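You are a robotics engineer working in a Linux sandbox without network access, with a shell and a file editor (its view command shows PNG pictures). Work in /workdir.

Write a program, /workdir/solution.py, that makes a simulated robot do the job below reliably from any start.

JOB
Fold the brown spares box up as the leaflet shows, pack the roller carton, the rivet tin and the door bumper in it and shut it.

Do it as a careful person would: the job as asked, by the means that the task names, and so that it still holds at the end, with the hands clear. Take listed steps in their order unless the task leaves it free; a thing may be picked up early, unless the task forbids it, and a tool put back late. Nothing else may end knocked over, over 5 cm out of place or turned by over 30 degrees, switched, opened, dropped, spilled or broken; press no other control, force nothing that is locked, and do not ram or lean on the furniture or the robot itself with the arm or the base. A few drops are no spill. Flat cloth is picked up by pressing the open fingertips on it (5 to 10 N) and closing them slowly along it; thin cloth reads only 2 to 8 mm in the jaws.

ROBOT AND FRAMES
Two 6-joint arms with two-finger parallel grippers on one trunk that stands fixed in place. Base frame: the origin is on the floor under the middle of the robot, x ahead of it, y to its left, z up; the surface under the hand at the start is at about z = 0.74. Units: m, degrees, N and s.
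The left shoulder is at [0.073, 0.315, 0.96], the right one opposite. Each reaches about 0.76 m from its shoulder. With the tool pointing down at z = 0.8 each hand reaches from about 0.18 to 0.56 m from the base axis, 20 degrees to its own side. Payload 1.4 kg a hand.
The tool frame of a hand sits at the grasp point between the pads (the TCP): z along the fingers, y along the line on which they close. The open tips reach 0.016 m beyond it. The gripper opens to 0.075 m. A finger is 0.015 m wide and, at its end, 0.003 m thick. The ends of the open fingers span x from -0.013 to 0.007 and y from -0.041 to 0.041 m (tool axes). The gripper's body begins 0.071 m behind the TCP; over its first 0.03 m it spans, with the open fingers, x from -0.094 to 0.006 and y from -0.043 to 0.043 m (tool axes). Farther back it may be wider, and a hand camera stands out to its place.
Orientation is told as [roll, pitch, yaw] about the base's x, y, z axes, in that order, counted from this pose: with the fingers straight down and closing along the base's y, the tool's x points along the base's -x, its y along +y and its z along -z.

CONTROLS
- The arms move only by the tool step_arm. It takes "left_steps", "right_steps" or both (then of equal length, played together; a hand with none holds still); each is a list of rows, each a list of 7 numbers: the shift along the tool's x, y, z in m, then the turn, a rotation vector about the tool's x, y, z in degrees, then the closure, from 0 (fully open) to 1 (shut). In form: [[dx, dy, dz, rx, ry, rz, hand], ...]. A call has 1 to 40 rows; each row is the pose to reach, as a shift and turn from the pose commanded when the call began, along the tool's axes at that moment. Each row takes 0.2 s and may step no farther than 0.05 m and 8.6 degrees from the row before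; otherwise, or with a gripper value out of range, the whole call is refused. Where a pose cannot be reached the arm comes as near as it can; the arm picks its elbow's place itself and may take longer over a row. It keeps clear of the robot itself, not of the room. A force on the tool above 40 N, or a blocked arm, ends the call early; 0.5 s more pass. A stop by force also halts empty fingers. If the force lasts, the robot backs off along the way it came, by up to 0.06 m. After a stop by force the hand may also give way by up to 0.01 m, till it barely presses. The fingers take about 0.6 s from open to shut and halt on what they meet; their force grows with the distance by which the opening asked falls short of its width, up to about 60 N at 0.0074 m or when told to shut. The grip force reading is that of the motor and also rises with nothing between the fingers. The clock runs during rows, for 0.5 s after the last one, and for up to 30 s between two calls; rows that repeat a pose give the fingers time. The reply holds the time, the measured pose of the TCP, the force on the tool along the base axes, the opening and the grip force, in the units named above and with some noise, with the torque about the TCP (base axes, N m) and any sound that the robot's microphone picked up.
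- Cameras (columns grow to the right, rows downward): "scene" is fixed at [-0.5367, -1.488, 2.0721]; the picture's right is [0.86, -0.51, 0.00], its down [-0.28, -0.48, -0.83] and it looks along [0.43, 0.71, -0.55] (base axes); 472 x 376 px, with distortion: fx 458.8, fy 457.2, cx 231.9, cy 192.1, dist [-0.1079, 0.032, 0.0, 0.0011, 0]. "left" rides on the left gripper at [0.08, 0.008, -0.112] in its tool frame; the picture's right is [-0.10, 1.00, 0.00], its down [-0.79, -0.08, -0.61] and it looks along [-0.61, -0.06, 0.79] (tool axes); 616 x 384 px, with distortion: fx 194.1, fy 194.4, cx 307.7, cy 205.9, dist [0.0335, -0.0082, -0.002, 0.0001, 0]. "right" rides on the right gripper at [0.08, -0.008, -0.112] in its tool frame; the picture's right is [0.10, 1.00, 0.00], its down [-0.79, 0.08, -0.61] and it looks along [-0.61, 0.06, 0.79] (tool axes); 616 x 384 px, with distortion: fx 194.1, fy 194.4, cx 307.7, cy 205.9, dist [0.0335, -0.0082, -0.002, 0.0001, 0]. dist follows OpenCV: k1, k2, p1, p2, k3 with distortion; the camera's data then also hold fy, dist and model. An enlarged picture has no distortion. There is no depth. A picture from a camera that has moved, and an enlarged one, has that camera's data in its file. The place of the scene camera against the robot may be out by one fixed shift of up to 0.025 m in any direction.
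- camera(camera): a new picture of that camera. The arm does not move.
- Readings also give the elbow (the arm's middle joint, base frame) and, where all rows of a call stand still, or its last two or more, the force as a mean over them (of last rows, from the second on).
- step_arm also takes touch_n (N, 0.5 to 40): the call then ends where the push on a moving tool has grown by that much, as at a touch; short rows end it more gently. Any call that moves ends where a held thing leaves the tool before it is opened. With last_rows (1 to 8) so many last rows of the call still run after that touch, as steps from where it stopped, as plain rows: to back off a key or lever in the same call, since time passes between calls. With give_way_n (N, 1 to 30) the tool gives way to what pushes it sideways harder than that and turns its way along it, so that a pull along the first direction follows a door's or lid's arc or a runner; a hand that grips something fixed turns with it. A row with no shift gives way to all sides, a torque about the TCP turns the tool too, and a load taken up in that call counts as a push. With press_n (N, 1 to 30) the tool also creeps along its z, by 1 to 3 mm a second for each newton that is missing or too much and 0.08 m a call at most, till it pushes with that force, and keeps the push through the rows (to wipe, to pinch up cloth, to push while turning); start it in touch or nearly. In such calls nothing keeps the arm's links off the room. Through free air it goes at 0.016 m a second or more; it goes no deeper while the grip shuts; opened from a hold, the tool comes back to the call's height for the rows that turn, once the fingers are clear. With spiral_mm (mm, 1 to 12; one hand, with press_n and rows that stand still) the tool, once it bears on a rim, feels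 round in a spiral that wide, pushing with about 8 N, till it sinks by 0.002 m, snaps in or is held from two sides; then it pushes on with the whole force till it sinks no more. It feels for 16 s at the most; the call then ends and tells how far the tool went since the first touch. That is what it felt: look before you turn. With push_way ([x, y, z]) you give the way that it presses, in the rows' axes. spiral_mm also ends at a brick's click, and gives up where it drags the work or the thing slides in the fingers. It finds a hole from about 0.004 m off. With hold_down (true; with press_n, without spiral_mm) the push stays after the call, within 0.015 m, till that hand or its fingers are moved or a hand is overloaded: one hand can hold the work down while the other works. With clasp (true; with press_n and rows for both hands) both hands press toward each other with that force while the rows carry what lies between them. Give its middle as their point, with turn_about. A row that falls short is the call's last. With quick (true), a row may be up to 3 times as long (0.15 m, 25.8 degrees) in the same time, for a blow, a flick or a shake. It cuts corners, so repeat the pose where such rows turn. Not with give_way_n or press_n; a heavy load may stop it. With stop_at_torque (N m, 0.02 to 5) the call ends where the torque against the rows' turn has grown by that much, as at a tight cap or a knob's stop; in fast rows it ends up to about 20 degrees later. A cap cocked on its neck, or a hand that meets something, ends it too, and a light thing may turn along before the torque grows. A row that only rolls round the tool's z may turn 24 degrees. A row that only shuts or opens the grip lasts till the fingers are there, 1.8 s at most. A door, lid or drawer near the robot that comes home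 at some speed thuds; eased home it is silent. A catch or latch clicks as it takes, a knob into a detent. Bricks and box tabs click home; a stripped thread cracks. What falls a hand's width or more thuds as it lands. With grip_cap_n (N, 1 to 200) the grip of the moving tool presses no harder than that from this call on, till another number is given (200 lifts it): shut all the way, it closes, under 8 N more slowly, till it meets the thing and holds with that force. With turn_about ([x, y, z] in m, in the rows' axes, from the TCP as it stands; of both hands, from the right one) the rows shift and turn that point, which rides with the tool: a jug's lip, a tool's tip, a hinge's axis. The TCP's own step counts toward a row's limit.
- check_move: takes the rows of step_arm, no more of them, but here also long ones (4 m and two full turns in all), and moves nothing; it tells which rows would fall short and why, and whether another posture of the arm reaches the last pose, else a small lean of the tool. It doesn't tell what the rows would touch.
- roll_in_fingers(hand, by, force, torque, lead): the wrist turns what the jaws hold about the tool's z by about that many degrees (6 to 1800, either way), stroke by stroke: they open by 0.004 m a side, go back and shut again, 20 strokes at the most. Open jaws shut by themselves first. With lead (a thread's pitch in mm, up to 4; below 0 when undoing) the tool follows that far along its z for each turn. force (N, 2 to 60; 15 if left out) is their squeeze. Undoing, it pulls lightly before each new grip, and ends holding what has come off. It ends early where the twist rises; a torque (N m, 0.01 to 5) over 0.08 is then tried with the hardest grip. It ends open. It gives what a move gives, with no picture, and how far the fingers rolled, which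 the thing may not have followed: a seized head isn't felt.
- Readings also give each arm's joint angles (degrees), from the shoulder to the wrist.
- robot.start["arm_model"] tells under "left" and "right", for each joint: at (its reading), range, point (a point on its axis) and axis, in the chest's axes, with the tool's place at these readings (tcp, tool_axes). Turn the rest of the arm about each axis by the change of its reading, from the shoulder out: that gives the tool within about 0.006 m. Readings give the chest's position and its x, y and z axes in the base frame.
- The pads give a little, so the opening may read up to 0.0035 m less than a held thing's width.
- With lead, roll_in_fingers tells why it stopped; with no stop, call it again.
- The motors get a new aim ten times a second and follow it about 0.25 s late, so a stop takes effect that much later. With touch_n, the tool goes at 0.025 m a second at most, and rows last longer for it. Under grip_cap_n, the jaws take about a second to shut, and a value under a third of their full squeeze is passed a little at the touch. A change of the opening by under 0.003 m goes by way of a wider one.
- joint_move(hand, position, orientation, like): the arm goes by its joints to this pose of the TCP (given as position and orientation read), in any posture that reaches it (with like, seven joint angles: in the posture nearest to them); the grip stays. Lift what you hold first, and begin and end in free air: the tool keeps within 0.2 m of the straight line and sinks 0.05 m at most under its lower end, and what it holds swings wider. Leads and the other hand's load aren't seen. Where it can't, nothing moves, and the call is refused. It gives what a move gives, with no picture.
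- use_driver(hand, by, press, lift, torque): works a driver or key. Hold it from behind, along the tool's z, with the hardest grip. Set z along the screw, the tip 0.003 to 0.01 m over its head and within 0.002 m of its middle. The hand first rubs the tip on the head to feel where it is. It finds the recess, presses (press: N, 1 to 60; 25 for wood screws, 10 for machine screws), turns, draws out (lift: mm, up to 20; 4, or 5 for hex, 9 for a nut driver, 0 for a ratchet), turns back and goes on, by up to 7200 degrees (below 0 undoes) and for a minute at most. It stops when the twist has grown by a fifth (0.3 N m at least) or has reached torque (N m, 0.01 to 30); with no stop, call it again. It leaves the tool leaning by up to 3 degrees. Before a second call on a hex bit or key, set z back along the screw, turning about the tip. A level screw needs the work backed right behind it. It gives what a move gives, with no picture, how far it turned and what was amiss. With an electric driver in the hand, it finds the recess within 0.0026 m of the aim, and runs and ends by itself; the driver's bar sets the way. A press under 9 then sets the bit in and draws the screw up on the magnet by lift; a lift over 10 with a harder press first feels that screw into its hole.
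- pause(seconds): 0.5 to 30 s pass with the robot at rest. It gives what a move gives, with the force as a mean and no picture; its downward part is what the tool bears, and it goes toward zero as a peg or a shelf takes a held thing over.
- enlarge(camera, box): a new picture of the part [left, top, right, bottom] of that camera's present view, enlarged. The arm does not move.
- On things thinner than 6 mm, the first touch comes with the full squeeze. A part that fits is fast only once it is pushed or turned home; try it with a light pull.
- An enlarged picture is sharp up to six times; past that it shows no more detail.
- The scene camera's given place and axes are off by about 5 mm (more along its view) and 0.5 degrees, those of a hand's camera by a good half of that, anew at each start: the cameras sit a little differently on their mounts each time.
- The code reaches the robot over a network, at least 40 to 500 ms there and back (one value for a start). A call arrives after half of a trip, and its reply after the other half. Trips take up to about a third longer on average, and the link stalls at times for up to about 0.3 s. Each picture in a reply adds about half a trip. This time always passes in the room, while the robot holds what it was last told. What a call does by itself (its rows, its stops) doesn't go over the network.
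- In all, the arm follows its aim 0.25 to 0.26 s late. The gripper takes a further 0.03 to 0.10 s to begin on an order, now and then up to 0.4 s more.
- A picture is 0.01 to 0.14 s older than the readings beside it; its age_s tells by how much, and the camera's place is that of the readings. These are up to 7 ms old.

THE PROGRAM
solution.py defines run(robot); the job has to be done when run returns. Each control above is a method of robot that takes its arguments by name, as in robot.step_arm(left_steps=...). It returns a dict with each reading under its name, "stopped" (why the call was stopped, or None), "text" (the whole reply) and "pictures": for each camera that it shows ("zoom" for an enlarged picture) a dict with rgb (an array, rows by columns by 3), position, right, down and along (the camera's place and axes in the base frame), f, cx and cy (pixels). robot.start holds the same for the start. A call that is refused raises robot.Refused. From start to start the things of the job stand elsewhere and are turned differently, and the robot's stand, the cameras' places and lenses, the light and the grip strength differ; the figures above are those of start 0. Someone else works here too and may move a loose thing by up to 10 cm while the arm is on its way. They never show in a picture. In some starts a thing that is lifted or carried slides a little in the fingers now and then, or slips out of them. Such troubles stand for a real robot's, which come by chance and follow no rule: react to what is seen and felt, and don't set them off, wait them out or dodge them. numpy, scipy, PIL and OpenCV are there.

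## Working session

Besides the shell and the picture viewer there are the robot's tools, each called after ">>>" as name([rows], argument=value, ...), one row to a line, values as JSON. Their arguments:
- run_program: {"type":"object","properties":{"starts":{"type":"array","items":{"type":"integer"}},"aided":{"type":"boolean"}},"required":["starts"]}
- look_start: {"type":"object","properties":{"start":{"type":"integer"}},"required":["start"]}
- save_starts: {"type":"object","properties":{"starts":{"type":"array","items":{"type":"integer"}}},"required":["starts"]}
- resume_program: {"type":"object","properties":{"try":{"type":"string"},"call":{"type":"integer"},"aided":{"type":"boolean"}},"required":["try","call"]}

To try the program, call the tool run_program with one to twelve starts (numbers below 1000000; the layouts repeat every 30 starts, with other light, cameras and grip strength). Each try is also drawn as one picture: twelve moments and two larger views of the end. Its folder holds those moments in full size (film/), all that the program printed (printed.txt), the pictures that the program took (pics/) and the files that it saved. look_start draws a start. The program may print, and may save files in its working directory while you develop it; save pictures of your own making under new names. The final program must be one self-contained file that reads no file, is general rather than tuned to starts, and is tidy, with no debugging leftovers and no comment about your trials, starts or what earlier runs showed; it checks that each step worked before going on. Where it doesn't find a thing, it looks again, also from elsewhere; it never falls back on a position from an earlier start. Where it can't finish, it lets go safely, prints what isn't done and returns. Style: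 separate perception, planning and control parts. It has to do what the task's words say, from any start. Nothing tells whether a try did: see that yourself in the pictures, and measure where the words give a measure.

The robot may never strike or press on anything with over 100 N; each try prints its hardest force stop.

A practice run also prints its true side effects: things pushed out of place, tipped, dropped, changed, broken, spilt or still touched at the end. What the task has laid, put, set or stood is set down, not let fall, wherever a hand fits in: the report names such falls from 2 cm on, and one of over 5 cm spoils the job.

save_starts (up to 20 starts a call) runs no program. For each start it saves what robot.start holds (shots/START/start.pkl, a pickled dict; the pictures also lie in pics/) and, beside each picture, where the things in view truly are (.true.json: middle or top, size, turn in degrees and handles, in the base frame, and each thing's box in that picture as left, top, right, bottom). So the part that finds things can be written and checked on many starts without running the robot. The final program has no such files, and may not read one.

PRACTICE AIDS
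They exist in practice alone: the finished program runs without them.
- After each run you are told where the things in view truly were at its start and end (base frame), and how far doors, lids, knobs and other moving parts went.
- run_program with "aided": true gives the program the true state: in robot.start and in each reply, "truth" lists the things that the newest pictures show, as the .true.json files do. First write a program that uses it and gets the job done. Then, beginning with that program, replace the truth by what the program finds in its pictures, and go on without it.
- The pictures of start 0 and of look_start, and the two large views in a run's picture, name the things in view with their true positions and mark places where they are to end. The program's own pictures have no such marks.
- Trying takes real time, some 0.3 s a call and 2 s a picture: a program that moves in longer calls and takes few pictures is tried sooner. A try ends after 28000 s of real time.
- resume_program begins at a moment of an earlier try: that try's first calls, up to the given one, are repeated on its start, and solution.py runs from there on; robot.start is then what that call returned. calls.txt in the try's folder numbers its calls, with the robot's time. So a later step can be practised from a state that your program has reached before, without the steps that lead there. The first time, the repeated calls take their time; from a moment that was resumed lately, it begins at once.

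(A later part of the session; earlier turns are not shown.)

```bash
cd /workdir && cat prim.py stages.py
```

```text
from dev import *
CORNERS=np.array([mm(x,y,16) for x in(6,-5) for y in(-2,2)])
def tip_at(p,R,tip=TIP):
    "tip centre over p, lowest corner at p's height"
    low=((CORNERS-TIP)@R.T)[:,2].min()
    return pose(mm(*p)-R@tip-Z*low*.7,R)
def land(at,op=0.,h=30,f=3):
    "at(z) -> pose; gentle touch-down"
    return [Step(at(h),op),Step(at(12),op,speed=.08),Step(at(6),op,speed=.03),Step(at(0),op,speed=.016),Step(at(0),op,(0,0,-f),.016)]
def hold(p,R,push,op=0.,h=30):
    at=lambda z:tip_at((*p,2.8+z),R)
    return land(at,op,h)+[Step(at(0),op,push,.04)]
def side_fold(s,R,top,y=0,N=10,Ft=3.3):
    n='side'+'+-'[s<0];S=[Step(tip_at((s*153,y,25),R)),Step(tip_at((s*153,y,6),R)),Step(tip_at((s*150,y,0.3),R),speed=.02),Step(tip_at((s*146,y,0),R),0,(-s*N,0,-1),.02)]
    for a in [*range(8,int(top)-3,8),top]:
        r=np.interp(a,[50,90],[54.5,44]);rad=np.interp(a,[20,60,90],[N,2,0]);o=np.interp(a,[0,60],[1.4,4])
        e=np.array([s*cos(a),0,sin(a)]);t=np.array([-s*sin(a),0,cos(a)])
        S.append(Step(tip_at(np.array([s*91.5,y,1.4])+r*e-o*t,R),0,-rad*e+Ft*t,.05,{n:a}))
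    return S
def drag(lab,goal,l=((0,95),attitude(-60,-10,10),30),r=((0,-170),attitude(40,-10,-10),30)):
    L,R=lab.L,lab.R
    H=[(a,hold(*q[:2],(0,0,-6),.06,q[2])) for a,q in((L,l),(R,r))]
    lab.goto(L,H[0][1][0],R,H[1][1][0])
    for a,S in H:lab.run(a,S[1:])
    lab.go();aim=lab.B;lab.mockT=goal
    for it in range(3):
        aim=goal@inverse(lab.B)@aim
        for a,S in H:a.follow([S[-1].within(aim)])
        lab.go();lab.sync();print('drag',lab.B[:2,3]*1000,rotvec(lab.B)[2].round(1))
        if np.linalg.norm((lab.B-goal)[:2,3])<.006:break
    for (a,S),q in zip(H,(l,r)):a.line(a.tool,.1).line(pose([0,0,q[2]*MM])@a.aim)
    lab.go();lab.sync()
def off(a,h=.04): a.line(a.aim,.1).line(pose([0,0,h])@a.aim)
def side_push(s,R,a0,top,y=0):
    n='side'+'+-'[s<0]
    def at(a,back=0,up=0):
        r=np.interp(a,[50,90],[54.5,42]);o=np.interp(a,[0,60,160],[5,4,2])
        e=np.array([s*cos(a),0,sin(a)]);t=np.array([-s*sin(a),0,cos(a)])
        return tip_at(np.array([s*(91.5+back),y,1.4+up])+r*e-o*t,R)
    def f(a):
        e=np.array([s*cos(a),0,sin(a)]);t=np.array([-s*sin(a),0,cos(a)])
        return -np.interp(a,[20,60,90,130],[4,2,1.5,0])*e+np.interp(a-a0,[0,25],[0,3.6])*t
    S=[Step(at(a0,10,35)),Step(at(a0,10,8)),Step(at(a0,10),speed=.03),Step(at(a0),0,f(a0),.03)]
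    for a in np.linspace(a0,top,int((top-a0)/8)+2)[1:]:S.append(Step(at(a),0,f(a),.06,{n:a}))
    rest=max(a0,top*.57-6)
    B=[Step(at(a),0,f(a)*(a-rest)/(top-rest),.08) for a in np.linspace(top,rest,7)[1:]]+[Step(at(rest,10)),Step(at(rest,10,40))]
    return S,B
def pinch_steps(s,R,top,y=30,down=22):
    n='side'+'+-'[s<0];inner=76
    def P(ang,w=None,z=0):
        e=np.array([91.5+52.5*cos(ang)-inner,52.5*sin(ang)-2.8]);t=np.degrees(np.arctan2(e[1],e[0]));w=w or np.hypot(*e)
        return tip_at((s*(inner+w/2*cos(t)),y,2.8+w/2*sin(t)+z),rot(Y*-s*t)@R)
    F=lambda a:(0,0,-np.interp(a,[0,30],[down,10]))
    S=land(lambda z:P(0,75,z),.075)+[Step(P(0,75),.075,F(0),.04)]+[Step(P(0),0,F(0),.03)]*5
    S+=[Step(P(a),0,F(a),.05,{n:a}) for a in np.linspace(0,top,8)[1:]]
    F=F(30)
    return S,[Step(P(top*.8),0,F),Step(P(top*.6),0,F),Step(P(top*.5),.075,F)]+[Step(P(top*.4,75),.075,F)]*2+[Step(P(top*.4,75,2),.075,speed=.08),Step(P(top*.4,75,50),.075)]
def ear_steps(s,e,R,top,z=24):
    "s: side, e: +1 front / -1 back. D inward from the wall, v outward along y from the hinge; finger A's pad at D"
    n=('front','back')[e<0]+' ear'+'+-'[s<0]
    def st(D,v,op,a=0,up=0,speed=.07,f=0):
        return Step(tip_at((s*(91.5-D+op/2),e*(73+v),z+up),R),op*MM,f*np.array([-s*cos(a),-e*sin(a),0]),speed,{n:a})
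    S=[st(-25,48,0,up=55),st(-25,48,0),st(-6,48,0)]
    for a in range(15,121,15):S.append(st(40*sin(a)-5*cos(a),40*cos(a)+12,np.interp(a,[15,75],[0,56]),a,f=1.2))
    D=60*sin(top)+1.4;v=60*cos(top)+8
    S+=[st(D+4,-25,50,130),st(D,v,D+1.4,top),st(D,v,D+1.4,top),st(D,v,D+1.4,top)]
    B=[st(D+4,-25,56,130)]+[st(40*sin(a),40*cos(a)+12,56,a) for a in(120,100,80,65)]+[st(36,29,56,65,55)]
    return S,B
def park(lab,a): lab.rig.travel(**{a.hand:Step(lab.w.tool(a.hand,REST[a.hand]),.075)})
def ear_twist(s,e,R,side0,a0,top,slack=0,lag=0,side=80):
    "R: attitude with closing axis along x for an upright side and a straight ear; the hand starts turned by slack"
    n=('front','back')[e<0]+' ear'+'+-'[s<0];m='side'+'+-'[s<0]
    def st(sd,a,op,up=0,speed=.08):
        A={n:a,m:sd};p=apply(fold(A)[n],mm(s*(91.5+27+up),e*(73+40),1.4))
        return Step(tip_at(p/MM,rot(Y*s*(90-side))@rot(Z*s*e*np.clip(a,slack,top-lag))@R),op*MM,speed=speed,angles=A)
    S=[st(side0,a0,45,50),st(side0,a0,45)]
    for a in np.linspace(a0,top,int((top-a0)/7)+2):S.append(st(np.interp(a-a0,[0,20],[side0,side]),a,1.5+.6*max(0,slack-a,a-top+lag)))
    rest=.61*top-6;S+=S[-1:]*25
    B=[st(side,a,1.5+.55*max(0,a-top+lag)) for a in np.linspace(top,rest,6)]+[st(side0,rest,30)]*2+[st(side0,rest,30,50)]
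    return S,B
def strip(R,path,contact,x=0):
    "push the front strip: path rows (front,top,inner,y on the inner panel,radial N,normal N)"
    S=[]
    for f,t,i,y,N,Ft in path:
        A=dict(front=f,top=t,inner=i);F=fold(A)['inner']
        S.append(Step(tip_at(apply(F,mm(x,y,contact))/MM,R),0,F[:3,:3]@[0,-N,Ft],.06,A))
    return S
def dense(rows,n=4):
    rows=np.array(rows,float);return [rows[0]]+[r for a,b in zip(rows,rows[1:]) for r in np.linspace(a,b,n+1)[1:]]
def roll(path,az=0,x=0,lx=0):
    "rows: front, top, inner, contact y on the flat inner panel, force along, force normal, lean, opening (<0: hug the front wall)"
    S=[]
    for f,t,i,y,N,Ft,lean,op,hug in path:
        A=dict(front=f,top=t,inner=i);F=fold(A)['inner'];R=attitude(az,lx,lean)
        p=apply(F,mm(x,y,0))/MM+[0,2*max(0,sin(f+t+i)),0]
        op=min(op,(78+hug-p[1])/cos(lean)) if hug<90 else op
        S.append(Step(pose(p*MM-R@(TIP-Y*op*MM/2),R),op*MM,F[:3,:3]@[0,-N,Ft],.05,A))
    return S
def pinch2(n,width,R,top,along=0,down=21,d=15):
    P=PANELS[n];o=P.outward;base=P.pivot/MM*[1,1,0]+np.abs(P.axis)*along
    def T(ang,w=None,z=0):
        e=np.array([d+width*cos(ang),width*sin(ang)-2.8]);t=np.degrees(np.arctan2(e[1],e[0]));w=w or np.hypot(*e)
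        return tip_at(base+o*(w/2*cos(t)-d)+Z*(2.8+w/2*sin(t)+z),rot(P.axis*t)@R)
    F=(0,0,-down);w=d+width+9;op=w*MM
    S=land(lambda z:T(0,w,z),op)+[Step(T(0,w),op,F,.04)]+[Step(T(0),0,F,.03)]*5
    S+=[Step(T(a),0,F,.05,{n:a}) for a in np.linspace(0,top,8)[1:]];S+=S[-1:]*10
    return S,[Step(T(top,w),op,F,.03)]*2+[Step(T(top,w,2),op,speed=.08),Step(T(top,w,20),op),Step(T(top*.3,w,50),op)]
def two_tips(rows,x=0,n=4,speed=.05):
    "rows: yA,zA,lean,opening,fy,fz"
    S=[]
    for y,z,lean,op,fy,fz in dense(rows,n)[1:]:
        R=attitude(0,0,lean);S.append(Step(pose(mm(x,y,z)-R@(TIP-Y*op*MM/2),R),op*MM,(0,fy,fz),speed))
    return S
def onp(f,t,i,r):
    return tuple((apply(fold(dict(front=f,top=t,inner=i))['inner'],mm(0,136.3+r,0))/MM+[0,2*max(0,sin(f+t+i)),0])[1:])
def span(a,zB,yB=78):
    d=np.array([yB-a[0],a[1]-zB]);return (*a,np.degrees(np.arctan2(d[1],d[0])),np.hypot(*d))
def ear_hold(s,side0,ear,down=14,lx=-8):
    n='back ear'+'+-'[s<0];m='side'+'+-'[s<0]
    def st(sd,a,op,up=0,f=0,speed=.08):
        A={n:a,m:sd};p=apply(fold(A)[n],mm(s*(91.5+28),-(73+42),1.4))/MM+Z*up
        return Step(tip_at(p,rot(Y*s*(86-sd))@attitude(s*(90-a),lx,0)),op*MM,(0,0,-f),speed,A)
    S=[st(side0,ear,30,50),st(side0,ear,30,speed=.15)]+[st(side0,ear,0)]*4+[st(92,ear,0,0,5,.03),st(92,ear,0,0,down,.05)]
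    return S,[st(92,ear,0,0,2,.1),st(92,ear,30),st(92,ear,30,5)],st(92,ear,30,60)
from prim import *
FN=['front','top','inner','front ear+','front ear-','side+','side-']
def edges(lab):
    L,R=lab.L,lab.R
    for P,H,n,w,att,top,al,d in((L,R,'inner',49.7,(0,-3,0),44,0,11),(L,R,'side-',52.5,(-90,0,10),30,30,14),(R,L,'side+',52.5,(90,0,-8),28,-30,14),(R,L,'flap',45,(0,-3,0),34,0,14)):
        if n in('inner','side+'):park(lab,H)
        S,B=pinch2(n,w,attitude(*att),top,al,20,d)
        lab.goto(P,S[0]);lab.look(P.hand);lab.sync();lab.run(P,S[1:]);lab.go('pinch',P,[n],grip_cap_n=14);lab.run(P,B);lab.go('rel',P,[n]);lab.sync();lab.snap(P.hand)
    lab.save('edges')
def sides(lab):
    L,R=lab.L,lab.R
    for s,P,H,k,RP,RH in((1,R,L,-1,(75,-8,-25),(50,-5,5)),(-1,L,R,1,(-90,12,25),(10,0,-15))):
        n='side'+'+-'[s<0]
        HS=hold((-s*30,-65*k),attitude(*RH),(0,0,-18),.06,70)
        S,B=side_push(s,attitude(*RP),lab.A[n],140,15*k)
        lab.goto(H,HS[0],P,S[0]);lab.run(H,HS[1:]);lab.go();lab.snap(P.hand)
        lab.run(P,S).wait(35);H.brace(P,18);lab.go()
        lab.run(P,B);H.brace(P,18);lab.go('rest',P,[n]);lab.sync()
        off(H,.07);lab.go();lab.snap()
    lab.save('sides')
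def ears(lab,top=135):
    L,R=lab.L,lab.R
    for e,P,H in((-1,R,L),(1,L,R)):
        HS=hold((0,-165 if e>0 else 100),attitude(e*10,-10,-e*15),(0,0,-16),0,70)
        lab.goto(H,HS[0],P,Step(lab.w.tool(P.hand,REST[P.hand]),.075).within(inverse(lab.B)));lab.run(H,HS[1:]);lab.go()
        for s,az,sl,ly in((1,-90,0,15),(-1,90,30,12)):
            n=[('front','back')[e<0]+' ear'+'+-'[s<0],'side'+'+-'[s<0]]
            S,B=ear_twist(s,e,attitude(az*e,0,ly*e),lab.A[n[1]] or 80,0,top,sl)
            lab.goto(P,S[0]);lab.snap(P.hand)
            lab.run(P,S[1:]+B);lab.go('rest',P,n,grip_cap_n=200)
            lab.sync();lab.snap(P.hand)
        off(H,.07);lab.go()
    lab.save('ears')
def lift(lab):
    L,R=lab.L,lab.R;n=FN
    HS=hold((-10,-45),attitude(0,-12,-25),(0,0,-16),0,70);RP=attitude(0,0,15);i0=lab.A['inner']+lab.A['top'];z=max(0,52*sin(i0)-8)
    S=[Step(tip_at((0,196,35),RP)),Step(tip_at((0,196,z+6),RP)),Step(tip_at((0,196,z),RP),speed=.03),Step(tip_at((0,186,z),RP),0,(0,-3,0),.03)]
    lab.goto(R,HS[0],L,S[0]);lab.run(R,HS[1:]);lab.go();lab.run(L,S[1:])
    lab.run(L,two_tips([(186,z,15,0,-3,0),(*onp(10,12,12,47),15,0,-3,1),(*onp(30,15,15,46),18,0,-2.5,1),(*onp(55,15,15,45),22,36,-2,0),(*onp(80,16,15,45),22,36,-2,-.5)]))
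    R.brace(L,16);lab.go();lab.snap('left');lab.go('up',L,n);lab.save('up')
    assert lab.A['front']>40 or not lab.robot.last['truth']
def rollin(lab):
    L,R=lab.L,lab.R;n=FN
    P=[(*onp(80,16,15,45),22,36,-2,-.5),(*onp(90,25,25,44),22,36,-2,-4),(*onp(88,42,25,42),15,36,-1,-4),(*onp(88,60,20,41),5,36,-1,-6),(*onp(88,88,6,41),-3,36,-2,-18),None,
       (*onp(88,75,25,41),-8,50,-1,-4),(*span(onp(88,75,30,40),30,80),-1,-4),(*span(onp(90,80,50,40),22),-6,-4),(*span(onp(90,85,70,39),19),-8,-4),(*span(onp(90,90,80,38),17),-8,-4),(67.8,16,0,10.2,-7,-6),(69,14,0,7,-6,-8)]
    P=[p or P[k-1] for k,p in enumerate(P)]
    for a,b in zip(P,P[1:]):
        lab.run(L,two_tips([a,b]));L.wait(30*(a==b));R.brace(L,16);lab.go(np.round(b[:4]),L,n,TIP-Y*b[3]*MM/2)
    lab.snap();L.open(.04).wait(3);off(L,.07);lab.go('rel',L,n);off(R,.07);lab.go();lab.save('inner')
def rollin2(lab):
    L,R=lab.L,lab.R;n=FN
    def row(f,t,i,r,lean,yB,fy,F=5,fz=0):
        a=onp(f,t,i,r);s=f+t+i
        return (*a,lean,max(0,(yB-a[0])/cos(lean)),fy-F*max(sin(s),0),F*cos(s)+fz)
    P=[(*onp(80,16,15,45),22,36,-2,-.5),row(90,25,25,43,15,90,1),row(90,30,45,42,8,92,0),row(90,30,65,41,0,92,-1),row(90,30,85,41,0,86,-2),
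       row(90,32,102,41,0,80,-4,5,-3),row(90,40,115,41,0,79,-5,5,-6),row(90,52,122,41,0,78,-5,5,-7)]
    P+=[(74,16,0,0,-4,-6)]*2
    for a,b in zip(P,P[1:]):
        lab.run(L,two_tips([a,b]));L.wait(20*(a==b));R.brace(L,16);lab.go(np.round(b[:4]),L,n,TIP-Y*b[3]*MM/2)
    lab.save('squeezed');lab.snap('right')
def front3(lab):
    L,R=lab.L,lab.R;n=FN
    H=[ear_hold(s,lab.A['side'+t] or 80,lab.A['back ear'+t] or 78) for s,t in((1,'+'),(-1,'-'))]
    RP=attitude(0,0,42);z=1.5
    S=[Step(tip_at((0,196,35),RP)),Step(tip_at((0,196,z+6),RP)),Step(tip_at((0,196,z),RP),speed=.03),Step(tip_at((0,183,z),RP),0,(0,-4.5,0),.03)]
    HS=hold((-10,-40),attitude(0,-12,-25),(0,0,-16),0,70);lab.goto(R,HS[0],L,S[0]);lab.run(R,HS[1:]);lab.go('hold',R,n);lab.sync();lab.run(L,S[1:]);lab.go('touch',L,n)
    def row(f,t,i,r,lean,yB,fy,F=5,fz=0):
        a=onp(f,t,i,r);s=f+t+i
        return (*a,lean,max(0,(yB-a[0])/cos(lean)),fy-F*max(sin(s),0),F*cos(s)+fz)
    P=[(183,z+1,42,0,-4.5,0),(*onp(10,12,14,46),42,0,-4.5,1),(*onp(30,15,15,44),38,0,-3,.5),(*onp(55,15,15,43),30,36,-2,0),(*onp(70,15,15,31),25,36,-2,-2),(*onp(82,16,15,31),22,36,-2,-1),row(91,28,22,32,15,90,0),row(91,42,26,32,10,90,-.5)]
    lab.run(L,two_tips(P));R.brace(L,16);lab.go('up',L,n,TIP-Y*P[-1][3]*MM/2)
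    assert lab.A['front']>40 or not lab.robot.last['truth']
    lab.save('up');lab.run(R,HS[-3:-2]+[Step(tip_at((-10,-55,70),attitude(0,-12,-25)))]+H[0][0]);lab.go('first',R,n)
    lab.run(R,H[0][1]+H[1][0][1:2]);lab.go('moved',R,n);lab.run(R,H[1][0][2:]);lab.go('hold',R,n);lab.save('held')
def frow(f,t,i,r,lean,yB,fy,F=5,fz=0):
    a=onp(f,t,i,r);s=f+t+i
    return (*a,lean,max(0,(yB-a[0])/cos(lean)),fy-F*max(sin(s),0),F*cos(s)+fz)
def wrench(lam,op,fy,fz=-7,D=29):
    w=op+1.5
    return (77.9+D*sin(lam)-w*cos(lam),54-D*cos(lam)-w*sin(lam),-lam,op,fy,fz)
def front4(lab):
    L,R=lab.L,lab.R;n=FN;row=frow
    H=ear_hold(-1,80,78)
    P=[row(91,42,26,32,10,90,-.5),row(91,66,26,33,15,92,-1.5),row(91,86,26,33,20,87,-2.5),(*span(onp(91,90,28,33),25),-4.5,-4),(*span(onp(91,90,46,33),25,77),-5,-4),(*span(onp(91,88,66,33),25,77),-3,-6)]
    for a,b in zip(P,P[1:]):
        lab.run(L,two_tips([a,b]));R.brace(L,14);lab.go(np.round(b[:4]),L,n,TIP-Y*b[3]*MM/2)
    lab.run(R,H[1]+[H[2],Step(tip_at((-40,-170,110),attitude(0,-8,-15)),.075)]);lab.go('away',L,n,TIP-Y*b[3]*MM/2);lab.sync();lab.save('half')
def front5(lab):
    L,R=lab.L,lab.R;n=FN
    P=[(*span(onp(91,88,66,33),25,77),-3,-6),wrench(8,18,0,-9),wrench(13,13,2,-10),wrench(16,11,3,-10),wrench(22,19,2,-12)]
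    for a,b in zip(P,P[1:]):
        lab.run(L,two_tips([a,b]));lab.go(np.round(b[:4]),L,n,TIP-Y*b[3]*MM/2)
    lab.run(L,two_tips([P[-1],(52,28,-10,44,0,0),(52,90,0,44,0,0)]));lab.go('rel',L,FN);lab.sync();lab.snap();lab.save('inner')
def panel_push(n,width,R,a0,top,along=0):
    P=PANELS[n];o=P.outward;base=P.pivot/MM+np.abs(P.axis)*along
    E=lambda a:(o*cos(a)+Z*sin(a),Z*cos(a)-o*sin(a))
    def at(a,back=0,up=0):
        e,t=E(a);return tip_at(base+o*back+Z*up+np.interp(a,[50,90],[width+2,width-11])*e-np.interp(a,[0,60,160],[5,4,2])*t,R)
    def f(a):
        e,t=E(a);return -np.interp(a,[20,60,90,130],[5,2.5,1.5,0])*e+np.interp(a-a0,[0,25],[0,4.2])*t
    S=[Step(at(a0,10,35)),Step(at(a0,10,8)),Step(at(a0,10),speed=.03),Step(at(a0),0,f(a0),.03)]
    for a in np.linspace(a0,top,int((top-a0)/8)+2)[1:]:S.append(Step(at(a),0,f(a),.06,{n:a}))
    rest=max(a0,top*.57-6)
    return S,[Step(at(a),0,f(a)*(a-rest)/(top-rest),.08) for a in np.linspace(top,rest,7)[1:]]+[Step(at(rest,10)),Step(at(rest,10,40))]
def lidparts(lab):
    L,R=lab.L,lab.R
    drag(lab,pose([.38,.08,.74]),((0,10),attitude(-90,0,15),80),((0,-200),attitude(40,-10,-10),30));park(lab,L)
    for n,att in(('wing+',(90,0,-8)),('wing-',(90,0,-10))):
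        S,B=pinch2(n,45,attitude(*att),32,-16,20,14)
        lab.goto(R,S[0]);lab.look('right');lab.sync();lab.run(R,S[1:]);lab.go('pinch',R,[n],grip_cap_n=14);lab.run(R,B);lab.go('rel',R,[n]);lab.sync()
    lab.save('pinched')
def lidpush(lab,wing=152,flap=105):
    L,R=lab.L,lab.R
    for n,att,top,al,hp,ha in(('wing+',(60,0,-30),wing,-25,(-20,-145),(-90,-15,25)),('wing-',(70,12,-35),wing,-25,(20,-145),(0,0,15)),('flap',(0,-5,-42),flap,0,(0,-185),(0,-15,15))):
        S,B=panel_push(n,45,attitude(*att),lab.A[n],top,al)
        HS=hold(hp,attitude(*ha),(0,0,-18),0,40)
        lab.goto(L,HS[0],R,S[0]);lab.run(L,HS[1:]);lab.go(grip_cap_n=200)
        lab.run(R,S).wait(35);L.brace(R,18);lab.go('top',R,[n],grip_cap_n=200)
        lab.run(R,B);L.brace(R,18);lab.go('rest',R,[n]);lab.sync()
        off(L,.04);lab.go();lab.snap('right')
    lab.save('lidparts')
BN=['back','lid','flap','wing+','wing-','back ear+']
def on(n,y,b,l,f=0): return (apply(fold(dict(back=b,lid=l,flap=f))[n],mm(0,-y,0))/MM)[1:]
def tips(rows,x=0,n=4,speed=.07,k=1,lx=0):
    S=[]
    for y,z,lean,op,fy,fz in dense(rows,n):
        R=attitude(0,lx,lean);S.append(Step(pose(mm(x,y,z)-R@(TIP+k*Y*op*MM/2),R),op*MM,(0,fy,fz),speed))
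    return S
def backup(lab):
    L,R=lab.L,lab.R;f=lab.A['flap'] or 58
    HS=hold((0,10),attitude(0,-10,15),(0,0,-14),0,70);y,z=on('flap',273+20,0,0,f)
    S=tips([(y-35,60,-45,0,0,0),(y-15,z,-45,0,0,0),(y-2,z,-45,0,1,0)]+[(*on('flap',273+22,a,9,f+8),ly,0,1.5,-a/60) for a,ly in((3,-45),(20,-40),(40,-35),(60,-30),(75,-25),(89,-20))],lx=-8)
    lab.goto(L,HS[0],R,S[0]);lab.run(L,HS[1:]);lab.go();lab.run(R,S).wait(25);lab.go('up',R,BN)
    lab.run(R,S[:15:-1]);R.line(pose([0,-.04,.03])@R.aim);lab.go('rest',R,BN);off(L,.08);lab.go();lab.sync();lab.snap();lab.save('back')
def shut(lab):
    L,R=lab.L,lab.R;b=lab.A['back'] or 48;f=lab.A['flap'] or 58
    if not lab.robot.last['truth']:
        for n,a in(('back',b),('flap',f)):lab.w.expect(n,a,1)
    HS=land(lambda z:tip_at((0,87,z),attitude(0,-10,14)),0,80,8);p=on('lid',180,b,0)
    S=tips([(p[0]-50,p[1]-5,-62,0,0,0),(*p,-62,0,0,0),(*on('lid',180,70,3),-50,0,1.5,-1),(*on('lid',178,90,8),-45,30,3,-2),(*on('lid',176,90,28),-48,58,3.5,-3),(*on('lid',175,90,50),-50,60,3,-4)],lx=-8)
    lab.goto(L,HS[0],R,S[0]);lab.run(L,HS[1:]);lab.go();lab.run(R,S);lab.go('tilt',R,BN,TIP+Y*.03);lab.sync();lab.save('tilt')
def shut2(lab):
    L,R=lab.L,lab.R;f=lab.A['flap'] or 58;l=lab.A['lid'] or 50
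    p=on('flap',273+24,lab.A['back'] or 90,l,f)
    lab.run(L,tips([(87,3,14,0,0,0),(125,60,25,0,0,0),(110,p[1]+25,35,0,0,0),(p[0]+5,p[1]+20,35,0,0,0),(*p,35,0,0,-1)],lx=-8,n=1,speed=.1));lab.go('at',L,BN)
    def lrow(l,f,F):return (*on('flap',273+24,90,l,f),45,0,-F*sin(l)+cos(l),-F*cos(l)-1.5)
    def rrow(l,F):
        a=on('lid',175,90,l);d=a-[-78,36];return (*a,-np.degrees(np.arctan2(d[1],d[0])),np.hypot(*d),F,-5)
    PL=[(*p,35,0,0,-1),lrow(54,85,4.5),lrow(58,112,8),lrow(70,110,8),lrow(78,105,7)]
    PR=[(*on('lid',175,90,50),-50,60,3,-4),rrow(54,5),rrow(58,7),rrow(70,8),rrow(78,8)]
    for k in range(len(PL)-1):
        lab.run(L,tips(PL[k:k+2],lx=-8,n=6));lab.run(R,tips(PR[k:k+2],lx=-8,n=6));lab.go(k,L,BN)
    lab.save('tucked');y,z=PL[-1][:2]
    lab.run(L,tips([PL[-1],(y+12,z+3,45,0,0,0),(y+12,z+40,30,0,0,0),(45,z+40,25,0,0,0)],lx=-8));lab.run(R,tips([PR[-1],rrow(80,2)],lx=-8));lab.go('off',L,BN)
    lab.run(L,tips([(45,z+40,25,0,0,0),(48,56,25,0,0,-4),(48,56,25,0,0,-15)],lx=-8,n=10));lab.run(R,tips([rrow(80,2),rrow(90,3)],lx=-8,n=10));lab.go('press',L,BN)
    L.wait(40);lab.go('held',L,BN+FN[:3]);lab.save('pressed')
    lab.run(R,tips([rrow(90,3),rrow(90,0),(-70,120,-25,60,0,0)],lx=-8));lab.go('roff',L,BN);off(L,.1);lab.go('free',L,BN)
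    for t in(3,10,30):lab.robot.pause(seconds=t);lab.snap('right');lab.go(t,L,BN)
def push2(n,width,R,a0,top,along=0,d=12,N=4):
    P=PANELS[n];o=P.outward;base=P.pivot/MM+np.abs(P.axis)*along
    E=lambda a:(o*cos(a)+Z*sin(a),Z*cos(a)-o*sin(a))
    face=np.degrees(np.arctan2(-R[2,2],-R[:,2]@o))+10
    def at(a,back=0,up=0):
        e,t=E(max(a,face));p=base+width*E(a)[0]-d*e-4.4*t;p[2]=max(p[2],.5)
        return tip_at(p+o*back+Z*up,R)
    def f(a):
        e,t=E(a);return -np.interp(a,[20,60,90,130],[N,2.5,1.5,0])*e+np.interp(a-a0,[0,25],[0,190/width])*t
    S=[Step(at(a0,16,35)),Step(at(a0,16,8)),Step(at(a0,16),speed=.02),Step(at(a0),0,f(a0),.03)]
    for a in np.linspace(a0,top,int((top-a0)/8)+2)[1:]:S.append(Step(at(a),0,f(a),.06,{n:a}))
    rest=max(a0,top*.63-6)
    return S,[Step(at(a),0,f(a)*(a-rest)/(top-rest),.08) for a in np.linspace(top,rest,7)[1:]]+[Step(at(rest,10)),Step(at(rest,10,40))]
def backup(lab):
    L,R=lab.L,lab.R;f=lab.A['flap'] or 68
    HS=hold((0,10),attitude(0,-10,15),(0,0,-14),0,70);y,z=on('flap',273+16,0,0,f)
    def row(a,ly,N):
        p=np.array(on('flap',273+16,a,min(a,10),f+4));e=unit(p-[-76.5,1.4]);t=np.array([e[1],-e[0]])
        return (*p,ly,0,*(-N*e+min(a/8,1.2)*t))
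    S=tips([(y-35,60,-42,0,0,0),(y-15,z,-42,0,0,0)],lx=-8)+tips([(y-15,z,-42,0,0,0),row(0,-42,5)],lx=-8,speed=.03)[1:]
    U=tips([row(*r) for r in((0,-42,5),(10,-42,5),(20,-40,4),(40,-35,2.5),(60,-30,2),(75,-25,2),(90,-20,2))],lx=-8)
    lab.goto(L,HS[0],R,S[0]);lab.look('left');lab.look('right');lab.sync();lab.run(L,HS[1:]);lab.go();lab.run(R,S+U[:9]);lab.go('mid',R,BN);lab.run(R,U[9:]).wait(25);lab.go('up',R,BN)
    lab.run(R,U[:13:-1]);R.line(pose([0,-.04,.03])@R.aim);lab.go('rest',R,BN);off(L,.08);lab.go();lab.sync();lab.snap();lab.save('back')
    assert lab.A['back']>15 or not lab.robot.last['truth']
def backup(lab):
    L,R=lab.L,lab.R;f=lab.A['flap'] or 68
    HS=hold((0,15),attitude(0,-10,30),(0,0,-12),0,70)
    def st(b,op=None,r=16):
        l=min(b,7);df=np.interp(b,[20,55],[0,22]);want=b+l+f-df-90;lean=want;d=want-lean
        op=0 if op is None else op
        T=attitude(0,np.interp(b,[0,80],[-10,-30]),0);T=rot(-X*lean)@T;p=on('flap',273+r,b,l,f-df)
        return Step(pose(mm(-40,*p)-T@(TIP-Y*(29*sin(d)/2+1.4)*MM),T),op*MM,speed=.1)
    S=[st(0,30,70),st(0,30)]+[st(0)]*4;U=[st(b) for b in range(5,56,5)]
    lab.goto(L,HS[0],R,S[0]);lab.look('left');lab.look('right');lab.sync();lab.run(L,HS[1:]);lab.go();lab.run(R,S+U[:6]);lab.go('mid',R,BN,grip_cap_n=20);lab.run(R,U[6:]).wait(25);lab.go('up',R,BN)
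    lab.run(R,U[:4:-1]+[st(28),st(26,30),st(26,30),st(26,30,70)]);lab.go('rest',R,BN);off(L,.08);lab.go();lab.sync();lab.snap();lab.save('back')
    assert lab.A['back']>15 or not lab.robot.last['truth']
def shut(lab):
    L,R=lab.L,lab.R;b=lab.A['back'] or 30;f=lab.A['flap'] or 58
    if not lab.robot.last['truth']:
        for n,a in(('back',b),('flap',f)):lab.w.expect(n,a,1)
    HS=land(lambda z:tip_at((0,87,z+1),attitude(0,-10,20)),0,80,0)[:-1];p=on('lid',195,b,0)
    HS=[Step(tip_at((0,120,80),attitude(0,-10,20))),Step(tip_at((0,100,15),attitude(0,-10,20)))]+[Step(tip_at((0,83,15),attitude(0,-10,20)),speed=.03)]
    S=tips([(p[0]-80,p[1]-5,-62,0,0,0),(*p,-62,0,0,0),(*on('lid',190,50,3),-62,0,1,0),(*on('lid',180,70,3),-50,0,1.5,-1),(*on('lid',178,90,8),-45,30,3,-2),(*on('lid',176,90,28),-48,58,3.5,-3),(*on('lid',175,90,50),-50,60,3,-4)],lx=-8)
    lab.goto(L,HS[0],R,S[0]);lab.look('left');lab.sync();lab.run(L,HS[1:]);lab.go();lab.run(R,S[:17]);lab.go('up',R,BN,TIP+Y*.015);lab.run(R,S[17:]);lab.go('tilt',R,BN,TIP+Y*.03);lab.sync();lab.snap();lab.save('tilt')
def rrow(l,fy,fz,u=42,gap=0):
    a=on('lid',130+u,90,l);d=a-[-78-gap,42];return (*a,-np.degrees(np.arctan2(d[1],d[0])),np.hypot(*d),fy,fz)
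def both(lab,PL,PR,n=6):
    for k in range(len(PL)-1):
        for a,b in zip(tips(PL[k:k+2],lx=-8,n=n)[1:],tips(PR[k:k+2],lx=-8,n=n)[1:]):
            lab.run(lab.L,[a]);lab.run(lab.R,[b]);m=max(len(lab.L.queue),len(lab.R.queue))
            for h in(lab.L,lab.R):h.wait(m-len(h.queue))
def shut(lab):
    L,R=lab.L,lab.R;b=lab.A['back']
    wall=lambda f:(80,22,50,0,-f,0);p=on('lid',195,b,0)
    HS=tips([(125,70,50,0,0,0),(95,22,50,0,0,0)],lx=-8,n=1)+tips([(95,22,50,0,0,0),wall(0)],lx=-8,speed=.03)
    def row(b,l,u,lean,op):
        F=min(200/u,np.interp(l,[7,12],[1.7,9]));return (*on('lid',130+u,b,l),lean,op,F*sin(b+l),F*cos(b+l))
    PR=[(*p,-62,0,0,0),row(50,4,58,-62,0),row(70,4,50,-50,0),row(90,5,46,-45,0),row(90,12,45,-45,20),row(90,30,44,-45,45),row(90,50,43,-42,50),rrow(66,2,-4.5,42,3)]
    S=tips([(p[0]-80,p[1]-5,-62,0,0,0),PR[0]],lx=-8)
    lab.goto(L,HS[0],R,S[0]);lab.look('left');lab.sync();lab.run(L,HS[1:]);lab.run(R,S);lab.go()
    both(lab,[wall(.9*r[4]) for r in PR],PR);lab.go('tilt',R,BN,TIP+Y*.025);lab.sync()
    lab.run(R,tips([rrow(66,1,-4.5,42,3)]*2,lx=-8,n=1));lab.run(L,tips([wall(0),(125,50,50,0,0,0),(120,115,50,0,0,0)],lx=-8,n=1));lab.go('left',R,BN,TIP+Y*.025);lab.sync();lab.snap();lab.save('tilt')
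    assert lab.A['lid']>50 or not lab.robot.last['truth']
def shut2(lab):
    L,R=lab.L,lab.R;f=lab.A['flap'];l=max(lab.A['lid'],60)
    def lrow(l,f,F):
        s=l+f;return (*(on('flap',273+24,90,l,f)+[2,0]),45,0,F*cos(s),-F*sin(s)-.5)
    PL=[lrow(l,f,0),lrow(l,85,2.2),lrow(l,106,3.6),lrow(76,106,3.6),lrow(81,103,3.4)]
    PR=[rrow(66,1,-4.5,42,3),rrow(66,2.2,-4),rrow(66,3.6,-3),rrow(75,3.6,-3),rrow(81,3.4,-3)]
    lab.run(L,tips([(120,115,50,0,0,0),PL[0]],lx=-8,speed=.04));lab.go('at',L,BN)
    for k in range(len(PL)-1):both(lab,PL[k:k+2],PR[k:k+2]);lab.go(k,L,BN)
    lab.save('tucked');y,z=PL[-1][:2]
    both(lab,[PL[-1],(y+15,z+4,45,0,0,0),(y+15,z+40,30,0,0,0),(45,z+40,25,0,0,0)],[PR[-1]]+[rrow(81,1.5,-4.5)]*3,3);lab.go('off',L,BN)
    both(lab,[(45,z+40,25,0,0,0),(48,57,25,0,0,-2),(48,57,25,0,-2,-15)],[rrow(81,1.5,-4.5),rrow(88,2,-4),rrow(88,4,-4)],10);lab.go('press',L,BN)
    L.wait(40);lab.go('held',L,BN+FN[:3]);lab.save('pressed')
    both(lab,[(48,57,25,0,-2,-15)]+[(48,57,25,0,0,-10)]*2,[rrow(88,4,-4),rrow(88,0,0),(-70,120,-25,60,0,0)],3);lab.go('roff',L,BN);off(L,.1);lab.go('free',L,BN)
    for t in(3,30):lab.robot.pause(seconds=t);lab.snap();lab.go(t,L,BN)
def prow(b,l,u,lean,op,bias=.35):
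    F=min(200/u,np.interp(l,[7,12],[1.7,9]));s=b+l;return (*on('lid',130+u,b,l),lean,op,F*(sin(s)+bias*cos(s)),F*(cos(s)-bias*sin(s)))
def move1(lab):
    L,R=lab.L,lab.R;b=lab.A['back'];p=on('lid',200,b,0)
    HS=hold((0,5),attitude(0,-10,35),(0,0,-12),0,70)
    PR=[(p[0]-80,p[1]-5,-62,0,0,0),(*p,-62,0,0,0),prow(50,4,70,-60,0),prow(70,4,70,-50,0),prow(90,6,70,-45,0),prow(90,12,70,-45,0),prow(90,30,70,-40,0)]
    S=tips(PR,lx=-8);lab.goto(L,HS[0],R,S[0]);lab.look('left');lab.sync();lab.run(L,HS[1:]);lab.go();lab.run(R,S).wait(30);L.brace(R,12);lab.go('up',R,BN)
    q=on('lid',200,47,12);lab.run(R,tips([PR[-1],prow(70,20,70,-45,0)[:4]+(1,0),(*q,-50,0,0,0),(q[0]-25,q[1],-50,0,0,0)],lx=-8));lab.go();off(L,.07);lab.go('rest',R,BN)
    if not lab.robot.last['truth']:lab.A.update(back=46,lid=12)
    lab.sync();lab.snap();lab.save('raised')
def shut(lab):
    L,R=lab.L,lab.R;b=lab.A['back'];l=lab.A['lid']
    wall=lambda f:(80,43,45,0,-f,0);p=on('lid',178,b,l)
    HS=tips([(125,80,45,0,0,0),(95,43,45,0,0,0)],lx=-8,n=1)+tips([(95,43,45,0,0,0),wall(0)],lx=-8,speed=.03)
    PR=[(*p,-55,0,0,0),prow(70,20,47,-48,15)[:4]+(1.5,-1),prow(90,30,45,-45,45),prow(90,50,43,-42,50),rrow(66,1.5,-4.5,42,3)]
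    S=tips([(p[0]-25,p[1]+3,-55,0,0,0),PR[0]],lx=-8)
    lab.goto(L,HS[0],R,S[0]);lab.look('left');lab.sync();lab.run(L,HS[1:]);lab.run(R,S);lab.go()
    both(lab,[wall(.9*r[4]) for r in PR],PR);lab.go('tilt',R,BN,TIP+Y*.025);lab.sync()
    assert lab.A['lid']>50 or not lab.robot.last['truth']
    lab.run(R,tips([rrow(66,1,-4.5,42,3)]*2,lx=-8,n=1));lab.run(L,tips([wall(0),(125,55,50,0,0,0),(120,115,50,0,0,0)],lx=-8,n=1));lab.go('left',R,BN,TIP+Y*.025);lab.sync();lab.snap();lab.save('tilt')
    assert lab.A['lid']>50 or not lab.robot.last['truth']
```

```bash
cd /workdir; cat solution.py; ls runs | tail -30; cat t_room.py
```

```text
import sys
sys.path.insert(0,'/workdir')
from stages import *
def run(robot):
    lab=Lab(robot,load='056_start24/tilt');L,R=lab.L,lab.R
    shut2(lab)
028_start24
029_start24
030_start24
031_start24
032_start24
033_start24
034_start24
035_start24
036_start24
037_start24
038_start24
039_start24
040_start24
041_start24
042_start24
043_start24
044_start24
045_start24
046_start24
047_start24
048_start24
049_start24
050_start24
051_start24
052_start24
053_start24
054_start24
055_start24
056_start24
057_start24
from dev import *
import json,time
for n in range(30):
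    s=pickle.load(open(f'/workdir/shots/{n}/start.pkl','rb'));T={}
    for c in ['scene','right','left']:
        for t in json.load(open(f'shots/{n}/pics/000_{c}.true.json'))['things']: T[t['name']]=t
    class R:start=s
    w=World();rig=Rig(R,w);V={}
    for h in HANDS:
        v=V[h]=rig.view(h,s);w.mount[h],q=find_mount(v,inverse(rig.arms[h].reading)@v.told)
    F=sorted([(*find_blank(V[h],w.camera(V[h])),h) for h in HANDS],key=lambda f:-f[0]);w.place_box(F[0][1]);ok=[]
    for q,B,h in F:
        if q>.4 and w.observe(V[h],inverse(w.camera(V[h]))@B)>.4:ok.append(V[h])
    B,_=true_state(list(T.values()));G=B@inverse(w.box);d=(B-w.box)[:2,3]
    r=w.room=Room(w,ok);o=''
    t0=time.time();C=[w.canvas(v) for v in ok]
    for th in things_to_pack():
        S=sorted([x for c in C for x in sightings(w,c,th)],key=lambda x:-x.merit);t=T[th.name]
        o+=' |'+';'.join(f"{np.linalg.norm((G@x.frame)[:2,3]-t['centre'][:2])*1000:.0f},{0 if th.is_round else wrap(heading((G@x.frame)[:,0])-t['yaw'],180):.0f},{x.overlap*100:.0f}{'*'*(x.size is not th.rests[0])}" for x in S)
    print(n,len(ok),(np.array([r.near+d[0],r.far+d[0],r.foot+d[0],r.right+d[1],r.left-r.right,r.span[0]-r.right,r.span[1]-r.span[0]])*1000).astype(int),o)
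print(time.time()-t0)
```

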